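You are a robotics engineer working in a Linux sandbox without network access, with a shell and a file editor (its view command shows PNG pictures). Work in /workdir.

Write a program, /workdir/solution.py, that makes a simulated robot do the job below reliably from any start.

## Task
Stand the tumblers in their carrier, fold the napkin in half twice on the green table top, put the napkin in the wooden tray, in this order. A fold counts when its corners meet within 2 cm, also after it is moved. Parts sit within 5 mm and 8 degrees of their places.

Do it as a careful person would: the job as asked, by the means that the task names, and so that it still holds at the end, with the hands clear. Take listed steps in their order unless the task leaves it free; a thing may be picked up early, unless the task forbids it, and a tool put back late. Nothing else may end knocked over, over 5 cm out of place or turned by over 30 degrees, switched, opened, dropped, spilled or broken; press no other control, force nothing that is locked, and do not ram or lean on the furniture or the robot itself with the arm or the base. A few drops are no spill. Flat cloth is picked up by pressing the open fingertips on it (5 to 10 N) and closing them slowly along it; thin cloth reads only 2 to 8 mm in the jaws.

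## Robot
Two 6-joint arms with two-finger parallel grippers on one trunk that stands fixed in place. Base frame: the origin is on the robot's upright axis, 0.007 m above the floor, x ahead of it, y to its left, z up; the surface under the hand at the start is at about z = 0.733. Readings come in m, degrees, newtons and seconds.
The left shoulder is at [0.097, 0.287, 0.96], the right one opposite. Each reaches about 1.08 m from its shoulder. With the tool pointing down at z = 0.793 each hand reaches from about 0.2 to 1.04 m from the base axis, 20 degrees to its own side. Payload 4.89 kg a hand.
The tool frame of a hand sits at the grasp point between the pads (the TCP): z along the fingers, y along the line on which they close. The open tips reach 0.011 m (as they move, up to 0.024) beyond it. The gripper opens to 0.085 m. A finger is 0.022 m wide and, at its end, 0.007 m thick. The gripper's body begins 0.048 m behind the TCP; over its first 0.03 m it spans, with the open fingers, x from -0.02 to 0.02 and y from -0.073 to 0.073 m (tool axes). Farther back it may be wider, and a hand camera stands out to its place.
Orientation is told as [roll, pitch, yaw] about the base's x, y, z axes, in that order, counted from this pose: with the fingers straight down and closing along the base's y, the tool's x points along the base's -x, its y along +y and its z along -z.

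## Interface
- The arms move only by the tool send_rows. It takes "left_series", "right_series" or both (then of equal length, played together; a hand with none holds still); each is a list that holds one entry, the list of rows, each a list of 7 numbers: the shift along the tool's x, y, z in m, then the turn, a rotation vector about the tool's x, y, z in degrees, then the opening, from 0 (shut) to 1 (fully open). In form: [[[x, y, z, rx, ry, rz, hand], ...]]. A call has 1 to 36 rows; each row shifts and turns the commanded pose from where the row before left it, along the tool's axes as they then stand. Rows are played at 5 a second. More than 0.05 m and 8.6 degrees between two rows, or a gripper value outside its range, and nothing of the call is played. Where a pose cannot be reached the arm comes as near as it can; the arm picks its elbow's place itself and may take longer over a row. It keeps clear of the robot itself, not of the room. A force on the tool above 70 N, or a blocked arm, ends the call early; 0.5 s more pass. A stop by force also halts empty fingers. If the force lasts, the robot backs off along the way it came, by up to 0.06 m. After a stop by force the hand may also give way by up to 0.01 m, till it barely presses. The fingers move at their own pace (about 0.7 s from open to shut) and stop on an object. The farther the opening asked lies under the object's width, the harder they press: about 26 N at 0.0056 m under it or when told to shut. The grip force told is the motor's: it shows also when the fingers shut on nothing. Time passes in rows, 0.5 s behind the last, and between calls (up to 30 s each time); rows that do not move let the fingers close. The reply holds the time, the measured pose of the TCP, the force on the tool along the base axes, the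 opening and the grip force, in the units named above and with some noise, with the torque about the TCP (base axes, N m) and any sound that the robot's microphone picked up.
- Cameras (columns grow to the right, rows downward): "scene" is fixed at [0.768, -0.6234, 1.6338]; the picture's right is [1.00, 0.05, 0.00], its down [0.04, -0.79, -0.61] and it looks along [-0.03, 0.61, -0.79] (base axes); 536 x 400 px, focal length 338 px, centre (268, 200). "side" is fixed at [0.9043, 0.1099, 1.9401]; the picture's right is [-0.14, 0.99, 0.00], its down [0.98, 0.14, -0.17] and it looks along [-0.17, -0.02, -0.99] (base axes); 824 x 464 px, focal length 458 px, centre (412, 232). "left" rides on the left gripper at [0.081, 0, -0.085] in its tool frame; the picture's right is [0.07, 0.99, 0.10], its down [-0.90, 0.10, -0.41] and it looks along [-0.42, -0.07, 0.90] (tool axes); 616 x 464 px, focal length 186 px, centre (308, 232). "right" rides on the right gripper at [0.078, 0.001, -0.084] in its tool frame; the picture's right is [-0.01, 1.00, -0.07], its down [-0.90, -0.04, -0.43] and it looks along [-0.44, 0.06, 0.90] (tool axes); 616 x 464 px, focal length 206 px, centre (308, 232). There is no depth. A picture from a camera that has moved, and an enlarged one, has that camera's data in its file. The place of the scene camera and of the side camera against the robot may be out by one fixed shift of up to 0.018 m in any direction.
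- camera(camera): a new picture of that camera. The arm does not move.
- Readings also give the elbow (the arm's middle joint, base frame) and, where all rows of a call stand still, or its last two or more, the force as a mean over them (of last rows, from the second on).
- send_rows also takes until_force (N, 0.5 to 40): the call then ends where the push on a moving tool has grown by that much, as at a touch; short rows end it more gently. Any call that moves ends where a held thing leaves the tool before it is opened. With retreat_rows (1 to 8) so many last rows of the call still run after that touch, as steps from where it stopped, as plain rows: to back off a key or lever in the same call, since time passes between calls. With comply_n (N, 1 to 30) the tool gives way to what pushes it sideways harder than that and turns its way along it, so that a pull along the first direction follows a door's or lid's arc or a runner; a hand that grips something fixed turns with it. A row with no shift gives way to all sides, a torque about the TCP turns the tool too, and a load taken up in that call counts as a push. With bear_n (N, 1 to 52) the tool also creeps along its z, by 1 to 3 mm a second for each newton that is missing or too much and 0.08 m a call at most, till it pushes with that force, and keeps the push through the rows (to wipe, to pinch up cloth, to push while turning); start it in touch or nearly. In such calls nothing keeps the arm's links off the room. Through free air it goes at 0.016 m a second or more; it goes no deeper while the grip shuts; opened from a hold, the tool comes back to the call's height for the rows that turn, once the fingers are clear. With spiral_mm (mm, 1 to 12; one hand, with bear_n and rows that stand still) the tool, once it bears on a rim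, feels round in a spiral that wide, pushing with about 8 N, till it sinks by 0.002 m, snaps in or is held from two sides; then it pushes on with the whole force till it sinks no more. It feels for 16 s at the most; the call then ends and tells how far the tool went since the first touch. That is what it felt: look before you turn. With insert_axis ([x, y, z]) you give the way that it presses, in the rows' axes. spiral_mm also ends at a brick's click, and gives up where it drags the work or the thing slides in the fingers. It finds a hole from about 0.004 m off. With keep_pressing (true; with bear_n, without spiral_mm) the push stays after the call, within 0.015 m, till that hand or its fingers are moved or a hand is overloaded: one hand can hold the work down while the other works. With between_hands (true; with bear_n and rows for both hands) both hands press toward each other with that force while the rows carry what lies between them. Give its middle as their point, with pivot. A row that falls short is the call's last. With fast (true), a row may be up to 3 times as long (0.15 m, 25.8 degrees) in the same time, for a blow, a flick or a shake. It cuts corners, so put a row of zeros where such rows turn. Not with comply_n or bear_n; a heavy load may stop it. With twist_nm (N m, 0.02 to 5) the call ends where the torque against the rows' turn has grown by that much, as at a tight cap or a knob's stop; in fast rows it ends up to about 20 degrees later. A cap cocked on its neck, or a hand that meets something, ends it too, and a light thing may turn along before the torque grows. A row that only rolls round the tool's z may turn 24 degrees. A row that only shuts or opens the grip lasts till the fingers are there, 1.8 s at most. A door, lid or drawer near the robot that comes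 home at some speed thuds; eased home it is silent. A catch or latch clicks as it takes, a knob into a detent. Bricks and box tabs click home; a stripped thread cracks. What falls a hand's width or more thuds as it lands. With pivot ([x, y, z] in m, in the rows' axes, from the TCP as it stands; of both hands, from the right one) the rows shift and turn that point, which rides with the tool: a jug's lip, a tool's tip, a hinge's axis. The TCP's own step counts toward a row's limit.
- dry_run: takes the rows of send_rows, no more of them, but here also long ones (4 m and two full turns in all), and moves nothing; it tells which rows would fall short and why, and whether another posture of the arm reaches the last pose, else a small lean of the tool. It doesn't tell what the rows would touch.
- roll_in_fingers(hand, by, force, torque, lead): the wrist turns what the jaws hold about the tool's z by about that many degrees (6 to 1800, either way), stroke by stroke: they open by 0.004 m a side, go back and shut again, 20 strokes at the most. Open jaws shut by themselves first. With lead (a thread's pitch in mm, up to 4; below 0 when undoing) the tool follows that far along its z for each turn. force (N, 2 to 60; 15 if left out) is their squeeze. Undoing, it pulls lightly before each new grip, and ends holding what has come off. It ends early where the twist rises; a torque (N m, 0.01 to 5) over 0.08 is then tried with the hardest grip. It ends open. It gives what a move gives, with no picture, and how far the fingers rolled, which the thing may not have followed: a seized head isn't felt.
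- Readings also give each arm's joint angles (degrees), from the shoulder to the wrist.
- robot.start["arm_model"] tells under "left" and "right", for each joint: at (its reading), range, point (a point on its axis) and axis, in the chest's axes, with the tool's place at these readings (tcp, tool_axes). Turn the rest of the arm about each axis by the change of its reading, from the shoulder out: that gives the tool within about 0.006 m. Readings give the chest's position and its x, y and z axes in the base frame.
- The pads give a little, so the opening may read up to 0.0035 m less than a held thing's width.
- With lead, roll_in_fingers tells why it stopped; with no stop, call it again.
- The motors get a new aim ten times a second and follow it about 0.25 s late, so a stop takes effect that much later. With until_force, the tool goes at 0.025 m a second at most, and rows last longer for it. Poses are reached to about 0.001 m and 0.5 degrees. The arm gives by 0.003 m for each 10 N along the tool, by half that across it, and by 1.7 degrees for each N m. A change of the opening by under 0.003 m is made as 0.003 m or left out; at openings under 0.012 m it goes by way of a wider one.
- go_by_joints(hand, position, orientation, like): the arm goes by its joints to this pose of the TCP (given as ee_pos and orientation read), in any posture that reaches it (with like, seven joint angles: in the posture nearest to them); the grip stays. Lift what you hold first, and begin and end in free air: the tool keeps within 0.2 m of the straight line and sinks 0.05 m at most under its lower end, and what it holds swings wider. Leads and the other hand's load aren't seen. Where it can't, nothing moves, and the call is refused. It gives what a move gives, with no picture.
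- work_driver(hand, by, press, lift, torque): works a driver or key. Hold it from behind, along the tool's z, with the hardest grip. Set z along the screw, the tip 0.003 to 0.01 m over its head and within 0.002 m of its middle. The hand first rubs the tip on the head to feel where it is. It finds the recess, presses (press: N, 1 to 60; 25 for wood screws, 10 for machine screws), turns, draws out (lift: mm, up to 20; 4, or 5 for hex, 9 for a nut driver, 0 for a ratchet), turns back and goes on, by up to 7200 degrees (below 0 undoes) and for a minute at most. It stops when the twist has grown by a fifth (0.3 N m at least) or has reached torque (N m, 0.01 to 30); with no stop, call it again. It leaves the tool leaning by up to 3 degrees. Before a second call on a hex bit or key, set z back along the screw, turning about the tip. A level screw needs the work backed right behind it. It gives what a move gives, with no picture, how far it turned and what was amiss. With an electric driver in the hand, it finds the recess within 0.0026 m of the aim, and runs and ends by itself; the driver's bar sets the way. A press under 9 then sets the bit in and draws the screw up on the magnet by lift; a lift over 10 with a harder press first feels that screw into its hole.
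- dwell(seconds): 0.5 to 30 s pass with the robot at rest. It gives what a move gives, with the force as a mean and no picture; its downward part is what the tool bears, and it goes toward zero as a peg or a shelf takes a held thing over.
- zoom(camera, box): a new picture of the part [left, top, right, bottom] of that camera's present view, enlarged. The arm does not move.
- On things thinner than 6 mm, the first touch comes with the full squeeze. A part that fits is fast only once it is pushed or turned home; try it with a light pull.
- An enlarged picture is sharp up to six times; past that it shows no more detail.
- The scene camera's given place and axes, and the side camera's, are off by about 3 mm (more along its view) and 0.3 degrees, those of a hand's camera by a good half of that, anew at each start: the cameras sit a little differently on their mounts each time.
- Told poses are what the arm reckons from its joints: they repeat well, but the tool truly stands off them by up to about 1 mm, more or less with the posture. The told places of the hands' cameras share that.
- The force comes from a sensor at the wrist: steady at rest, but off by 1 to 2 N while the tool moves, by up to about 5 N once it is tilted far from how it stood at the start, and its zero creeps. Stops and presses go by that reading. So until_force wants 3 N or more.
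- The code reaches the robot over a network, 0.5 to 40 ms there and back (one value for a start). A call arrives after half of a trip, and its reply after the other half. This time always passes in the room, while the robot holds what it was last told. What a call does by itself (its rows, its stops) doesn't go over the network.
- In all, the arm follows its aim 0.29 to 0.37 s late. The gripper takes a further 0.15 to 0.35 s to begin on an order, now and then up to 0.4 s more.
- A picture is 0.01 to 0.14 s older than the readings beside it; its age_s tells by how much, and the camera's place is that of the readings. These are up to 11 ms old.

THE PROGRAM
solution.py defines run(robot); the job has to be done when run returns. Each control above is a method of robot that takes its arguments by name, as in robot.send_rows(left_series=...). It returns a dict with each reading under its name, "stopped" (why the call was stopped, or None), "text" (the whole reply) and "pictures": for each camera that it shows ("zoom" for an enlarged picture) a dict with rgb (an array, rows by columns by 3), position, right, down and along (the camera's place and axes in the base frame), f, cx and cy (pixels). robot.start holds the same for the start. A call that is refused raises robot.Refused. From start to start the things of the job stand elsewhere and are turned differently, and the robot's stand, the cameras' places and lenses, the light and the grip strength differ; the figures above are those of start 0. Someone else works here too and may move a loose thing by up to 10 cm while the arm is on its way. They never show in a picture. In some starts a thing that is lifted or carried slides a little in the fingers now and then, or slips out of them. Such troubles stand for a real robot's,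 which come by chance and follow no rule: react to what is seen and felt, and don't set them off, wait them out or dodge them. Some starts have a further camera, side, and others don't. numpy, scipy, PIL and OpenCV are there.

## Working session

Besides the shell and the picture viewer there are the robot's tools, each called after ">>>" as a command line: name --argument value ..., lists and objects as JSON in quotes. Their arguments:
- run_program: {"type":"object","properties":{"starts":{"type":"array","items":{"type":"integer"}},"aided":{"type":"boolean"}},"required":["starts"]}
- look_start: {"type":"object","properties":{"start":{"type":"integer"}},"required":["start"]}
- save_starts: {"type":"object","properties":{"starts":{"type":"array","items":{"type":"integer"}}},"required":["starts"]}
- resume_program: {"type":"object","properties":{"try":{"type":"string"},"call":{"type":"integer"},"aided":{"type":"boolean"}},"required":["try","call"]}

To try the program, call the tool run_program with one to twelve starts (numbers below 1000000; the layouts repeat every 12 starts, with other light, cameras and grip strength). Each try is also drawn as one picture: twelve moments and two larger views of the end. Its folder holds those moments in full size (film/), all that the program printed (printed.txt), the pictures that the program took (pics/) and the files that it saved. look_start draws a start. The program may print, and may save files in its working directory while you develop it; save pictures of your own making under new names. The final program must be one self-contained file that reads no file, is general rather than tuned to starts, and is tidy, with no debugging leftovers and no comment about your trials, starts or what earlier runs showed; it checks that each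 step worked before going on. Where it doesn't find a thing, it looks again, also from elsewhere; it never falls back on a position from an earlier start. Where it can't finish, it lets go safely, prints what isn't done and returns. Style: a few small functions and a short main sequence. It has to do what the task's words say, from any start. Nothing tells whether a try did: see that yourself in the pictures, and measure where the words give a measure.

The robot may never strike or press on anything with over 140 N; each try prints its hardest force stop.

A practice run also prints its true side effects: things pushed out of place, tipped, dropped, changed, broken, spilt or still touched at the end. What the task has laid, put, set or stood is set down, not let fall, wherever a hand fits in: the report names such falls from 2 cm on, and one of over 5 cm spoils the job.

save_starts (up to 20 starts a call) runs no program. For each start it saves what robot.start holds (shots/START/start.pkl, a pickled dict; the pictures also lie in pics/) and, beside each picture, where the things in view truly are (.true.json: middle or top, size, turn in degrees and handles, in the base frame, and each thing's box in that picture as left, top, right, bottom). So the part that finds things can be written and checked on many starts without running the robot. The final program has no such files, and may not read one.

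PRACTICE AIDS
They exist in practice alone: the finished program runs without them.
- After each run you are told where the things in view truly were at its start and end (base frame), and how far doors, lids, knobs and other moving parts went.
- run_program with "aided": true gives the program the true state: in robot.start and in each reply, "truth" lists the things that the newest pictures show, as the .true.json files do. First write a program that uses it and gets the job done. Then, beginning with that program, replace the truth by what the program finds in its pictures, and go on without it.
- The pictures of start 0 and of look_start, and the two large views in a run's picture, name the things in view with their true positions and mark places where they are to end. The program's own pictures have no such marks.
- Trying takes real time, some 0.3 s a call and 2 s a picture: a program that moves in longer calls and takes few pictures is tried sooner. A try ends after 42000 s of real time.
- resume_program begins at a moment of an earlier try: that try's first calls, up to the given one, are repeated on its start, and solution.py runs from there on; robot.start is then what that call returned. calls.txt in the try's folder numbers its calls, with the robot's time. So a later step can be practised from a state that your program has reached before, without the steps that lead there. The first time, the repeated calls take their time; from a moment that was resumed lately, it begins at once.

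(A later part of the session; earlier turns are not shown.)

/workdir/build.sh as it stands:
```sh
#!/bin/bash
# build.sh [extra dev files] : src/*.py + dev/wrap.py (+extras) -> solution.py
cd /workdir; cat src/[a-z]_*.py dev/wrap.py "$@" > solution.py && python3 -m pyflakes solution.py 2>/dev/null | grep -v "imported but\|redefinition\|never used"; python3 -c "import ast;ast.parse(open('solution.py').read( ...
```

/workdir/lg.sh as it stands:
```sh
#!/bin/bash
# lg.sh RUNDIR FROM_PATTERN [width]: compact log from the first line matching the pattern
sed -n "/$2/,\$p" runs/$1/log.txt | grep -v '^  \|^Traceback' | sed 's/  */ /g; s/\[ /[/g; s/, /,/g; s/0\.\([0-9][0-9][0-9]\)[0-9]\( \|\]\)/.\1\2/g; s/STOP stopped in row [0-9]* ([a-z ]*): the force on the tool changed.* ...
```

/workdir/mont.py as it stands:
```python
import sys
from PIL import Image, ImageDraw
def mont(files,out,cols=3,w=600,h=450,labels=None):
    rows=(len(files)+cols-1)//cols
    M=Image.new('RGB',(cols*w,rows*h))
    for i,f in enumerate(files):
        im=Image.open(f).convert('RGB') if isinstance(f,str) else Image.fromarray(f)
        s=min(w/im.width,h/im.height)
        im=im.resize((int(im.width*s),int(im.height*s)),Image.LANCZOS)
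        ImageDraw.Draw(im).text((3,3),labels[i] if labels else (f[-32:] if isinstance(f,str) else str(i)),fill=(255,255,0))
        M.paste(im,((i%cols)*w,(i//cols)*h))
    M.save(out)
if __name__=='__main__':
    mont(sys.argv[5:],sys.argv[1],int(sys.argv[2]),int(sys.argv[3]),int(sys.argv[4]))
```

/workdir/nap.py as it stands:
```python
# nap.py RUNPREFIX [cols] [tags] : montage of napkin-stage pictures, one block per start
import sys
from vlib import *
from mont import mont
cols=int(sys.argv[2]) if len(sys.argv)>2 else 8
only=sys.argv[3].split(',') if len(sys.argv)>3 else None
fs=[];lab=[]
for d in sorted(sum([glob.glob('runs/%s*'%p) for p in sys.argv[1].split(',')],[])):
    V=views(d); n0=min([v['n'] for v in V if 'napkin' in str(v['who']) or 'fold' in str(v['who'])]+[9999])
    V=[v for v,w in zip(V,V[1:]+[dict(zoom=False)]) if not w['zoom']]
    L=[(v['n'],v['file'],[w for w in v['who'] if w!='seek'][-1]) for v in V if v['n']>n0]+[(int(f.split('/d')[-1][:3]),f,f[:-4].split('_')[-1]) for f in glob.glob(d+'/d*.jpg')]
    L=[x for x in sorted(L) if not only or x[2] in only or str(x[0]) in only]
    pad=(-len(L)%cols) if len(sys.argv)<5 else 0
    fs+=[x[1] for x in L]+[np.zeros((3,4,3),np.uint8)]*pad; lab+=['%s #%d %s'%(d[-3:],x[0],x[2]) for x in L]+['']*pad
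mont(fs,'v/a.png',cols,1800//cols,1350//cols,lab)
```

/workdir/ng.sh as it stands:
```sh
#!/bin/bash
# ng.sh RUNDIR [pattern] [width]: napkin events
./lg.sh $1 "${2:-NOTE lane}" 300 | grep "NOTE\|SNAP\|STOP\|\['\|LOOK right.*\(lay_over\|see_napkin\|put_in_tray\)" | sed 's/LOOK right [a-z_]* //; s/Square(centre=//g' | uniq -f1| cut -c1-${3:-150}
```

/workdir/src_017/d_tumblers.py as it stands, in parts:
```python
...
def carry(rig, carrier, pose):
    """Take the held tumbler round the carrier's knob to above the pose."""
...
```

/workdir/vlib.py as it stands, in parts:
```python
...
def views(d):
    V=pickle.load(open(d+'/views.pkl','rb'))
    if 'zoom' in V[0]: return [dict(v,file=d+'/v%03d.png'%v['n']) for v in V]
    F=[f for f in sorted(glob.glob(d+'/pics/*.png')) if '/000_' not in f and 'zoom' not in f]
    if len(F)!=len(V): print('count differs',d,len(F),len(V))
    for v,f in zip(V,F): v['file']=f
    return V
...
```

View /workdir/v/a.png

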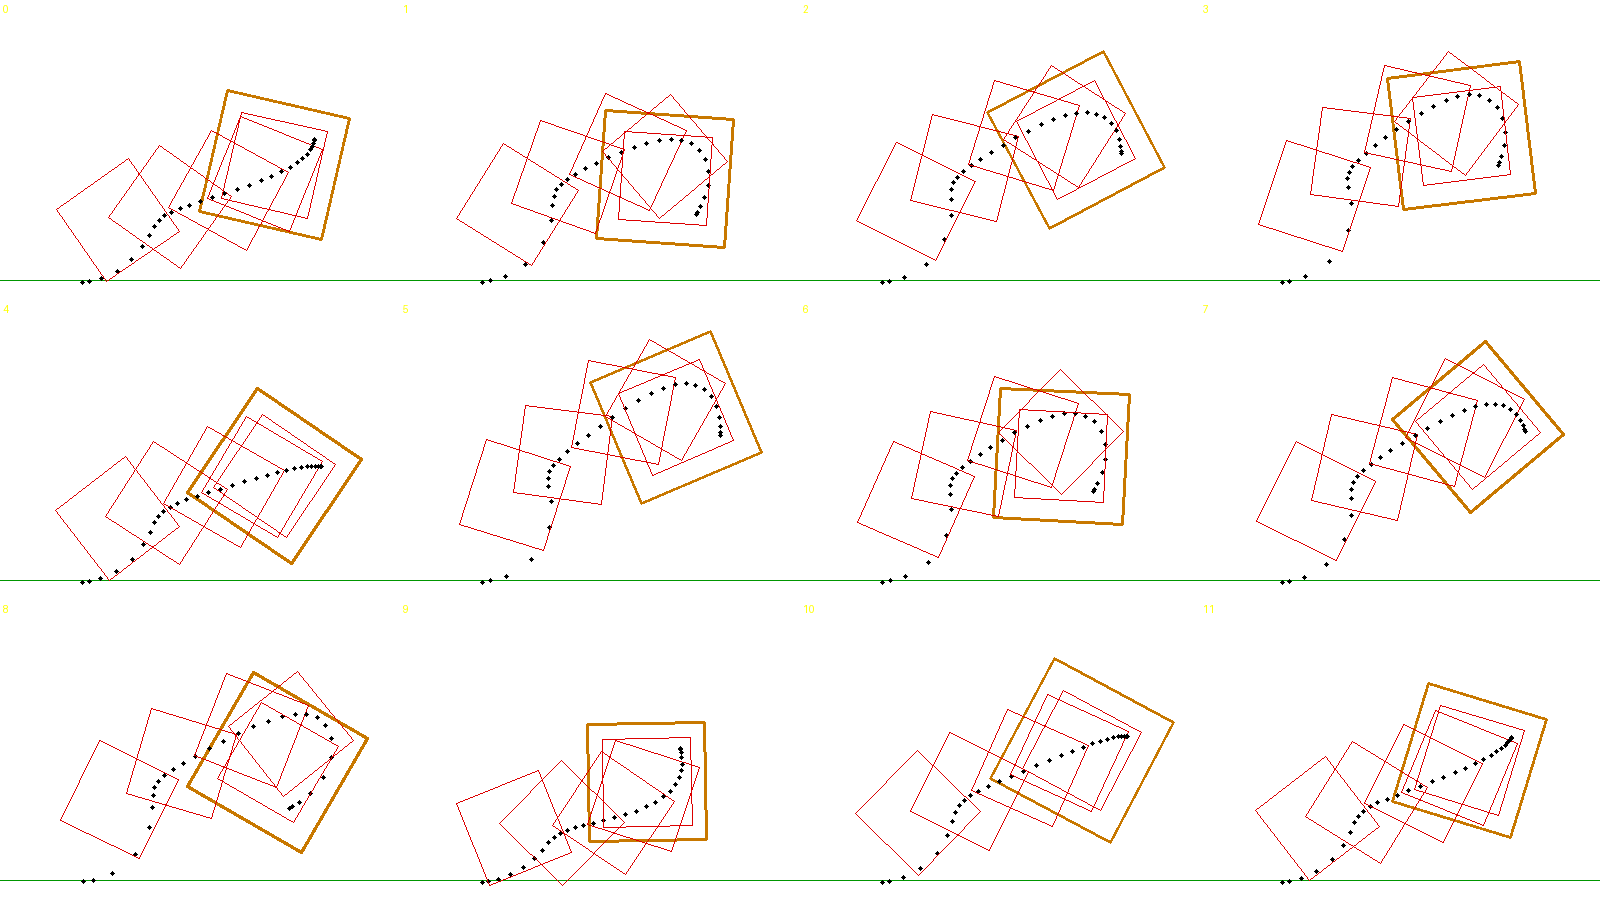

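```bash
cd /workdir && ./build.sh
```

```text
(no output)
```

>>> run_program --starts '[174,175,176,177,178,179]' --aided true

```text
start 174: the program ran to its end; ended at 433 s after 293 calls; force stops 0; side effects: none; picture: runs/018_start174/film.png
truly, at the start (base frame, m): tumbler carrier middle [0.96, 0.389, 0.8], turned -152.0 degrees; steel tea tumbler middle [0.759, 0.203, 0.775], turned -69.0 degrees; steel tea tumbler middle [0.623, 0.185, 0.775], turned -136.0 degrees; steel tea tumbler middle [0.599, 0.406, 0.775], turned 142.0 degrees; steel tea tumbler middle [0.609, 0.305, 0.775], turned -80.0 degrees; steel tea tumbler middle [0.741, 0.301, 0.775], turned -28.0 degrees; steel tea tumbler middle [0.707, 0.477, 0.775], turned -39.0 degrees; napkin middle [0.836, -0.034, 0.737], its own corners [[0.642, 0.124, 0.737], [0.674, -0.226, 0.737], [1.03, -0.194, 0.737], [0.997, 0.157, 0.737]], 99% lying open; green table top top [0.935, -0.022, 0.736], turned -87.0 degrees; tea tray top [0.842, -0.39, 0.741], turned -90.0 degrees; wooden tray middle [0.842, -0.39, 0.747], turned -90.0 degrees
truly, at the end (base frame, m): tumbler carrier middle [0.961, 0.389, 0.8], turned -152.0 degrees; steel tea tumbler middle [0.963, 0.46, 0.779], turned -112.0 degrees; steel tea tumbler middle [0.896, 0.356, 0.779], turned -119.0 degrees; steel tea tumbler middle [0.9, 0.427, 0.779], turned 138.0 degrees; steel tea tumbler middle [0.957, 0.318, 0.779], turned -50.0 degrees; steel tea tumbler middle [1.021, 0.349, 0.779], turned 97.0 degrees; steel tea tumbler middle [1.024, 0.421, 0.779], turned -48.0 degrees; napkin middle [0.837, -0.391, 0.745], its own corners [[0.758, -0.471, 0.745], [0.754, -0.479, 0.744], [0.754, -0.48, 0.741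], [0.756, -0.467, 0.747]], 26% lying open; green table top top [0.935, -0.022, 0.736], turned -87.0 degrees; tea tray top [0.842, -0.39, 0.741], turned -90.0 degrees; wooden tray middle [0.842, -0.39, 0.747], turned -90.0 degrees
Looking again, because stopped in row 5 (left hand): the held thing left the tool; the commanded pose is now the measured one.

start 175: the program ran to its end; ended at 540 s after 346 calls; force stops 0; side effects: none; picture: runs/018_start175/film.png
truly, at the start (base frame, m): tumbler carrier middle [0.942, 0.331, 0.792], turned 148.0 degrees; steel tea tumbler middle [0.672, 0.128, 0.768], turned -131.0 degrees; steel tea tumbler middle [0.719, 0.492, 0.768], turned 36.0 degrees; steel tea tumbler middle [0.669, 0.22, 0.768], turned -150.0 degrees; steel tea tumbler middle [0.791, 0.148, 0.768], turned -135.0 degrees; steel tea tumbler middle [0.737, 0.361, 0.768], turned 99.0 degrees; steel tea tumbler middle [0.926, 0.158, 0.768], turned 81.0 degrees; napkin middle [0.855, -0.132, 0.732], its own corners [[0.686, 0.052, 0.732], [0.668, -0.299, 0.732], [1.025, -0.317, 0.732], [1.042, 0.036, 0.732]], 99% lying open; green table top top [0.953, -0.121, 0.731], turned -93.0 degrees; tea tray top [0.878, -0.514, 0.736], turned -53.0 degrees; wooden tray middle [0.878, -0.514, 0.743], turned -53.0 degrees
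truly, at the end (base frame, m): tumbler carrier middle [0.941, 0.334, 0.792], turned 148.0 degrees; steel tea tumbler middle [0.88, 0.304, 0.772], turned -131.0 degrees; steel tea tumbler middle [0.944, 0.402, 0.772], turned 0.0 degrees; steel tea tumbler middle [0.883, 0.372, 0.772], turned -36.0 degrees; steel tea tumbler middle [0.938, 0.268, 0.772], turned -91.0 degrees; steel tea tumbler middle [1.0, 0.365, 0.772], turned -21.0 degrees; steel tea tumbler middle [0.997, 0.299, 0.772], turned 116.0 degrees; napkin middle [0.878, -0.516, 0.739], its own corners [[0.862, -0.626, 0.739], [0.863, -0.632, 0.738], [0.863, -0.634, 0.737], [0.86, -0.625, 0.741]], 26% lying open; green table top top [0.953, -0.121, 0.731], turned -93.0 degrees; tea tray top [0.878, -0.514, 0.736], turned -53.0 degrees
Looking again, because stopped in row 5 (left hand): the held thing left the tool; the commanded pose is now the measured one.
Looking again, because stopped in row 6 (left hand): the held thing left the tool; the commanded pose is now the measured one.
Looking again, because the tumbler slipped from the fingers.

start 176: the program ran to its end; ended at 382 s after 261 calls; force stops 0; side effects: none; picture: runs/018_start176/film.png
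truly, at the start (base frame, m): tumbler carrier middle [0.942, 0.376, 0.793], turned 86.0 degrees; steel tea tumbler middle [0.692, 0.306, 0.77], turned -13.0 degrees; steel tea tumbler middle [0.774, 0.495, 0.77], turned -135.0 degrees; steel tea tumbler middle [0.652, 0.426, 0.77], turned 81.0 degrees; steel tea tumbler middle [0.77, 0.232, 0.77], turned -125.0 degrees; steel tea tumbler middle [0.777, 0.334, 0.77], turned 173.0 degrees; steel tea tumbler middle [0.783, 0.413, 0.77], turned -83.0 degrees; napkin middle [0.883, 0.004, 0.737], its own corners [[0.692, 0.165, 0.737], [0.718, -0.186, 0.737], [1.075, -0.159, 0.737], [1.047, 0.193, 0.737]], 100% lying open; green table top top [1.003, 0.013, 0.736], turned -86.0 degrees; tea tray top [0.904, -0.365, 0.741], turned -116.0 degrees
truly, at the end (base frame, m): tumbler carrier middle [0.94, 0.376, 0.793], turned 86.0 degrees; steel tea tumbler middle [0.889, 0.413, 0.774], turned -13.0 degrees; steel tea tumbler middle [0.944, 0.439, 0.774], turned 172.0 degrees; steel tea tumbler middle [0.884, 0.351, 0.774], turned 105.0 degrees; steel tea tumbler middle [0.935, 0.315, 0.774], turned -89.0 degrees; steel tea tumbler middle [0.99, 0.342, 0.774], turned -72.0 degrees; steel tea tumbler middle [0.998, 0.404, 0.774], turned -125.0 degrees; napkin middle [0.898, -0.365, 0.744], its own corners [[0.795, -0.409, 0.744], [0.787, -0.405, 0.743], [0.788, -0.406, 0.742], [0.793, -0.403, 0.746]], 27% lying open; green table top top [1.003, 0.013, 0.736], turned -86.0 degrees; tea tray top [0.904, -0.365, 0.741], turned -116.0 degrees
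Looking again, because the tumbler is no longer where it was.

start 177: the program ran to its end; ended at 394 s after 303 calls; force stops 0; side effects: none; picture: runs/018_start177/film.png
truly, at the start (base frame, m): tumbler carrier middle [0.967, 0.445, 0.803], turned -25.0 degrees; steel tea tumbler middle [0.643, 0.311, 0.781], turned 165.0 degrees; steel tea tumbler middle [0.606, 0.411, 0.781], turned 111.0 degrees; steel tea tumbler middle [0.602, 0.532, 0.781], turned -131.0 degrees; steel tea tumbler middle [0.785, 0.324, 0.781], turned -82.0 degrees; steel tea tumbler middle [0.666, 0.569, 0.781], turned -8.0 degrees; steel tea tumbler middle [0.778, 0.464, 0.781], turned -12.0 degrees; napkin middle [0.815, 0.099, 0.749], its own corners [[0.639, 0.258, 0.747], [0.666, -0.094, 0.747], [0.797, -0.003, 0.747], [0.995, 0.277, 0.76]], 82% lying open; green table top top [0.95, 0.106, 0.746], turned -86.0 degrees; tea tray top [0.809, -0.239, 0.751], turned -85.0 degrees; wooden tray middle [0.809, -0.239, 0.757], turned -85.0 degrees
truly, at the end (base frame, m): tumbler carrier middle [0.967, 0.444, 0.803], turned -25.0 degrees; steel tea tumbler middle [0.971, 0.382, 0.784], turned -159.0 degrees; steel tea tumbler middle [0.915, 0.408, 0.784], turned 111.0 degrees; steel tea tumbler middle [0.909, 0.471, 0.784], turned -46.0 degrees; steel tea tumbler middle [1.019, 0.482, 0.784], turned -75.0 degrees; steel tea tumbler middle [0.961, 0.507, 0.784], turned -44.0 degrees; steel tea tumbler middle [1.023, 0.418, 0.784], turned 1.0 degrees; napkin middle [0.82, -0.261, 0.755], its own corners [[0.915, -0.327, 0.753], [0.907, -0.33, 0.753], [0.908, -0.326, 0.752], [0.912, -0.332, 0.756]], 26% lying open; green table top top [0.95, 0.106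, 0.746], turned -86.0 degrees; tea tray top [0.809, -0.239, 0.751], turned -85.0 degrees; wooden tray middle [0.809, -0.239, 0.757], turned -85.0 degrees
Looking again, because the tray is not to be seen.
Looking again, because the tray is not to be seen.
Looking again, because the tray is not to be seen.
Looking again, because the tray is not to be seen.
Not done, because the tray is not to be seen: the napkin in the tray.

start 178: the program ran to its end; ended at 375 s after 253 calls; force stops 0; side effects: none; picture: runs/018_start178/film.png
truly, at the start (base frame, m): tumbler carrier middle [0.922, 0.419, 0.803], turned 23.0 degrees; steel tea tumbler middle [0.868, 0.616, 0.78], turned -176.0 degrees; steel tea tumbler middle [0.675, 0.301, 0.78], turned 136.0 degrees; steel tea tumbler middle [0.681, 0.52, 0.78], turned -131.0 degrees; steel tea tumbler middle [0.764, 0.302, 0.78], turned -71.0 degrees; steel tea tumbler middle [0.758, 0.436, 0.78], turned -102.0 degrees; steel tea tumbler middle [0.692, 0.375, 0.78], turned 75.0 degrees; napkin middle [0.874, 0.071, 0.747], its own corners [[0.686, 0.236, 0.746], [0.706, -0.116, 0.746], [1.063, -0.095, 0.746], [1.042, 0.257, 0.746]], 99% lying open; green table top top [0.971, 0.083, 0.746], turned -89.0 degrees; tea tray top [0.877, -0.323, 0.751], turned -117.0 degrees
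truly, at the end (base frame, m): tumbler carrier middle [0.921, 0.419, 0.803], turned 23.0 degrees; steel tea tumbler middle [0.98, 0.445, 0.784], turned -176.0 degrees; steel tea tumbler middle [0.862, 0.394, 0.784], turned 153.0 degrees; steel tea tumbler middle [0.87, 0.459, 0.784], turned -131.0 degrees; steel tea tumbler middle [0.928, 0.483, 0.784], turned -119.0 degrees; steel tea tumbler middle [0.971, 0.382, 0.784], turned 18.0 degrees; steel tea tumbler middle [0.914, 0.358, 0.784], turned 81.0 degrees; napkin middle [0.874, -0.326, 0.754], its own corners [[0.916, -0.437, 0.753], [0.904, -0.435, 0.752], [0.906, -0.434, 0.751], [0.908, -0.432, 0.757]], 26% lying open; green table top top [0.971, 0.083, 0.746], turned -89.0 degrees; tea tray top [0.877, -0.323, 0.751], turned -117.0 degrees

start 179: the program ran to its end; ended at 510 s after 371 calls; force stops 0; side effects: none; picture: runs/018_start179/film.png
truly, at the start (base frame, m): tumbler carrier middle [0.898, 0.373, 0.797], turned 117.0 degrees; steel tea tumbler middle [0.604, 0.285, 0.774], turned -103.0 degrees; steel tea tumbler middle [0.612, 0.395, 0.774], turned -90.0 degrees; steel tea tumbler middle [0.599, 0.562, 0.774], turned -41.0 degrees; steel tea tumbler middle [0.708, 0.284, 0.774], turned -93.0 degrees; steel tea tumbler middle [0.752, 0.415, 0.774], turned -116.0 degrees; steel tea tumbler middle [0.75, 0.54, 0.774], turned -15.0 degrees; napkin middle [0.806, 0.069, 0.738], its own corners [[0.608, 0.222, 0.738], [0.65, -0.128, 0.738], [1.005, -0.085, 0.738], [0.962, 0.265, 0.738]], 100% lying open; green table top top [0.925, 0.084, 0.737], turned -83.0 degrees; tea tray top [0.854, -0.327, 0.742], turned -100.0 degrees
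truly, at the end (base frame, m): tumbler carrier middle [0.898, 0.373, 0.797], turned 117.0 degrees; steel tea tumbler middle [0.862, 0.318, 0.778], turned -176.0 degrees; steel tea tumbler middle [0.868, 0.434, 0.778], turned -108.0 degrees; steel tea tumbler middle [0.831, 0.375, 0.778], turned -78.0 degrees; steel tea tumbler middle [0.929, 0.315, 0.778], turned -33.0 degrees; steel tea tumbler middle [0.965, 0.37, 0.778], turned -117.0 degrees; steel tea tumbler middle [0.934, 0.429, 0.778], turned -94.0 degrees; napkin middle [0.865, -0.352, 0.745], its own corners [[0.936, -0.439, 0.745], [0.939, -0.442, 0.743], [0.942, -0.441, 0.743], [0.93, -0.441, 0.746]], 26% lying open; green table top top [0.925, 0.084, 0.737], turned -83.0 degrees; tea tray top [0.854, -0.327, 0.742], turned -100.0 degrees; wooden tray middle [0.854, -0.327, 0.748], turned -100.0 degrees
Looking again, because stopped in row 5 (left hand): the held thing left the tool; the commanded pose is now the measured one.
Looking again, because stopped in row 9 (left hand): the held thing left the tool; the commanded pose is now the measured one.
Looking again, because the tray is not to be seen.
Looking again, because the tray is not to be seen.
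Looking again, because the tray is not to be seen.
Looking again, because the tray is not to be seen.
Not done, because the tray is not to be seen: the napkin in the tray.
```

```bash
cd /workdir; for d in runs/018*; do echo == $d; ./ng.sh $(basename $d) "NOTE lane" 110 | grep -v "gaps\|shape\|seen\|hang\|carry\|put_in\|lane" | sed 's/see_napkin seek//; s/ NAP//; s/[a-z_]* see_ends//' | grep -v "^#[0-9]*  \[\[[0-9]*,-\?[0-9]*,1[0-9][0-9]\]" | head -19; done; python3 nap.py 018 6 carry,put_in_tray >/dev/null; python3 - <<'E'
from vlib import *
from mont import mont
fs=[];lab=[]
for d in sorted(glob.glob('runs/018*')):
    c=sorted(glob.glob(d+'/d*carry.jpg')); fs+=c[1:]; lab+=[d[-3:]]*4
    n=int(fs[-1].split('/d')[-1][:3])
    v=[v for v in views(d) if v['n']>n and v['zoom']][0]
    fs.append(v['file']); lab.append(d[-3:]+' end')
mont(fs,'v/a.png',5,360,240,lab)
E
```

```text
== runs/018_start174
#160  [[76,115,1],[87,-236,1],[444,-225,1],[432,128,1]]
NOTE ends [[0.031,0.172],[0.033,-0.18]] 30
#183  [[71,174,84],[71,-180,85],[32,-181,3],[30,172,2]]
NOTE ends [[0.031,0.172],[0.033,-0.18]] 30
#185 SNAP half [[50,173,28],[51,-181,29],[32,-181,1],[31,172,2]]
#192  [[32,173,2],[34,-182,4],[32,-181,2],[30,172,1]]
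#201  [[17,-95,2],[373,-76,4],[372,-78,2],[18,-96,1]]
NOTE ends [[0.209,0.092],[0.207,-0.086]] 25
#222  [[162,-83,86],[206,-85,4],[207,-85,2],[161,-85,86]]
NOTE ends [[0.205,0.092],[0.205,-0.086]] 30
#224 SNAP half [[181,-82,30],[205,-84,9],[207,-85,3],[180,-83,29]]
#231  [[200,-82,3],[205,-85,2],[206,-86,1],[198,-83,6]]
#236  [[200,-82,3],[205,-85,2],[206,-86,1],[198,-83,6]]
NOTE tray ([0.244 ,-.409]),turn=(-3.0),sides=([0.2543,.253]))
NOTE end ([0.132 ,.005]),turn=(-45.0),sides=([0.1867,0.181 ]))
#251  [[19,3,3],[13,3,2],[13,2,1],[21,6,6]]
NOTE tray ([0.2437,-.409]),turn=(-3.0),sides=([0.2541,.253]))
NOTE end ([0.2345,-.420]),turn=(-1.75),sides=([0.1783,0.177 ]))
NOTE tray ([0.2439,-.409]),turn=(-3.0),sides=([0.2541,.254]))
== runs/018_start175
#212  [[83,56,1],[86,-295,1],[443,-291,1],[439,62,1]]
NOTE ends [[0.043,0.168],[0.047,-0.188]] 30
#235  [[82,167,86],[85,-186,89],[45,-187,1],[40,166,1]]
NOTE ends [[0.043,0.17],[0.047,-0.188]] 30
#237 SNAP half [[61,167,30],[63,-184,32],[45,-187,1],[40,166,1]]
#244  [[40,167,2],[44,-187,2],[45,-187,1],[43,167,1]]
#253  [[14,-86,2],[366,-92,2],[366,-92,1],[15,-82,1]]
NOTE ends [[0.205,0.085],[0.203,-0.095]] 20
#274  [[158,-92,90],[204,-95,1],[205,-94,1],[157,-88,92]]
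NOTE ends [[0.207,0.085],[0.203,-0.095]] 20
#276 SNAP half [[179,-93,35],[204,-95,1],[205,-94,1],[178,-88,36]]
#283  [[205,-92,2],[204,-95,1],[205,-94,1],[202,-91,4]]
#288  [[205,-92,2],[204,-95,1],[205,-94,1],[202,-91,4]]
NOTE tray ([0.3069,-.494]),turn=(41.0),sides=([0.2391,.240]))
NOTE end ([0.1315,.002]),turn=(-45.0),sides=([0.181 ,.176]))
#303  [[15,0,2],[13,3,1],[13,1,1],[19,2,4]]
NOTE tray ([0.3069,-.493]),turn=(41.25),sides=([0.2393,.240]))
NOTE end ([0.3065,-.510]),turn=(43.75),sides=([0.1756,0.175 ]))
NOTE tray ([0.3071,-.494]),turn=(41.0),sides=([0.239 ,.240]))
== runs/018_start176
#130  [[61,155,1],[60,-197,1],[418,-198,1],[417,156,1]]
NOTE ends [[0.039,0.178],[0.035,-0.177]] 30
#152  [[78,179,88],[74,-175,88],[37,-177,1],[37,176,1]]
NOTE ends [[0.039,0.178],[0.037,-0.177]] 30
#154 SNAP half [[56,178,31],[54,-176,31],[37,-177,1],[37,176,1]]
#161  [[38,179,1],[36,-177,2],[37,-177,1],[37,176,1]]
#170  [[17,-93,2],[373,-83,2],[373,-82,1],[19,-93,1]]
NOTE ends [[0.207,0.09],[0.209,-0.086]] 10
#190  [[160,-84,90],[206,-87,2],[207,-85,1],[159,-83,89]]
NOTE ends [[0.205,0.092],[0.207,-0.086]] 10
#192 SNAP half [[177,-82,35],[201,-89,5],[203,-86,1],[176,-83,34]]
#199  [[210,-81,3],[201,-89,2],[203,-86,1],[205,-82,8]]
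#204  [[210,-81,3],[201,-89,2],[203,-86,1],[205,-82,8]]
NOTE tray ([0.2309,-0.39 ]),turn=(-30.25),sides=([0.2619,.261]))
NOTE end ([0.1427,.003]),turn=(42.5),sides=([0.1824,.165]))
#219  [[15,2,3],[17,14,2],[17,11,1],[18,7,7]]
NOTE tray ([0.231 ,-.389]),turn=(-30.25),sides=([0.2617,.261]))
NOTE end ([0.2183,-0.393 ]),turn=(-28.5),sides=([0.18 ,.176]))
NOTE tray ([0.2306,-.390]),turn=(-30.25),sides=([0.2616,.261]))
== runs/018_start177
#121  [[62,253,0],[61,-100,0],[199,-19,0],[418,244,13]]
NOTE ends [[0.049,0.254],[0.045,-0.098]] 30
#143  [[87,254,88],[82,-99,87],[46,-97,0],[47,252,0]]
NOTE ends [[0.049,0.254],[0.047,-0.098]] 30
#145 SNAP half [[67,254,31],[63,-97,31],[46,-97,0],[48,252,0]]
#152  [[49,256,1],[43,-100,1],[46,-97,0],[48,252,0]]
#161  [[16,-22,1],[372,-9,1],[369,-6,0],[20,-22,0]]
NOTE ends [[0.207,0.166],[0.205,-0.014]] 15
#181  [[157,-13,89],[204,-14,1],[203,-10,0],[156,-12,88]]
NOTE ends [[0.205,0.166],[0.205,-0.014]] 15
#183 SNAP half [[177,-13,33],[192,-15,1],[190,-12,0],[175,-12,32]]
#190  [[205,-13,1],[192,-15,1],[190,-12,0],[202,-13,4]]
#196  [[205,-13,1],[192,-15,1],[190,-12,0],[202,-13,4]]
NOTE tray ([0.1932,-.255]),turn=(0.25),sides=([0.2321,.230]))
NOTE end ([0.1365,.085]),turn=(43.75),sides=([0.1863,.191]))
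#211  [[13,77,1],[21,89,1],[24,87,0],[15,80,4]]
== runs/018_start178
#121  [[76,230,0],[92,-122,0],[449,-105,0],[432,247,0]]
NOTE ends [[0.037,0.225],[0.047,-0.13]] 30
#143  [[76,226,88],[86,-126,89],[50,-131,0],[35,222,1]]
NOTE ends [[0.037,0.223],[0.049,-0.13]] 30
#145 SNAP half [[55,224,31],[65,-128,31],[50,-131,0],[36,221,1]]
#152  [[36,224,1],[48,-131,1],[50,-131,0],[36,221,0]]
#161  [[20,-38,1],[375,-24,1],[376,-22,0],[23,-38,0]]
NOTE ends [[0.211,0.151],[0.215,-0.027]] 15
#181  [[166,-27,86],[211,-27,1],[211,-25,0],[166,-27,85]]
NOTE ends [[0.207,0.151],[0.213,-0.025]] 15
#183 SNAP half [[184,-25,29],[211,-27,1],[212,-25,0],[183,-25,28]]
#190  [[228,-22,1],[211,-27,1],[212,-25,0],[215,-23,4]]
#195  [[228,-22,1],[211,-27,1],[212,-25,0],[215,-23,4]]
NOTE tray ([0.2591,-.330]),turn=(-28.0),sides=([0.2716,.271]))
NOTE end ([0.137 ,.070]),turn=(-43.5),sides=([0.184 ,.184]))
#210  [[13,55,1],[22,70,1],[23,68,0],[22,64,4]]
NOTE tray ([0.259 ,-.330]),turn=(-28.0),sides=([0.2714,.271]))
NOTE end ([0.2656,-.350]),turn=(-29.5),sides=([0.1781,.180]))
NOTE tray ([0.2591,-.330]),turn=(-27.75),sides=([0.2717,.271]))
== runs/018_start179
#190  [[61,218,1],[60,-135,1],[418,-135,1],[418,217,1]]
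NOTE ends [[0.039,0.179],[0.041,-0.176]] 30
#212  [[79,181,86],[79,-174,88],[41,-177,1],[37,177,1]]
NOTE ends [[0.039,0.179],[0.041,-0.176]] 30
#214 SNAP half [[57,179,29],[58,-174,32],[41,-176,1],[39,177,1]]
#221  [[37,180,2],[39,-176,1],[41,-177,1],[38,178,1]]
#230  [[15,-90,2],[371,-83,1],[372,-81,1],[17,-88,1]]
NOTE ends [[0.209,0.091],[0.207,-0.085]] 25
#250  [[162,-87,87],[207,-87,1],[208,-84,1],[162,-86,88]]
NOTE ends [[0.207,0.093],[0.207,-0.085]] 25
#252 SNAP half [[182,-85,30],[204,-87,12],[207,-84,1],[182,-84,31]]
#259  [[206,-84,2],[206,-87,1],[207,-85,1],[204,-84,5]]
#265  [[206,-84,2],[206,-87,1],[207,-85,1],[204,-84,5]]
NOTE tray ([0.2385,-.355]),turn=(-16.5),sides=([0.2449,.244]))
NOTE end ([0.1365,.005]),turn=(43.25),sides=([0.1774,.171]))
#280  [[16,8,2],[13,10,1],[14,7,1],[17,10,5]]
```

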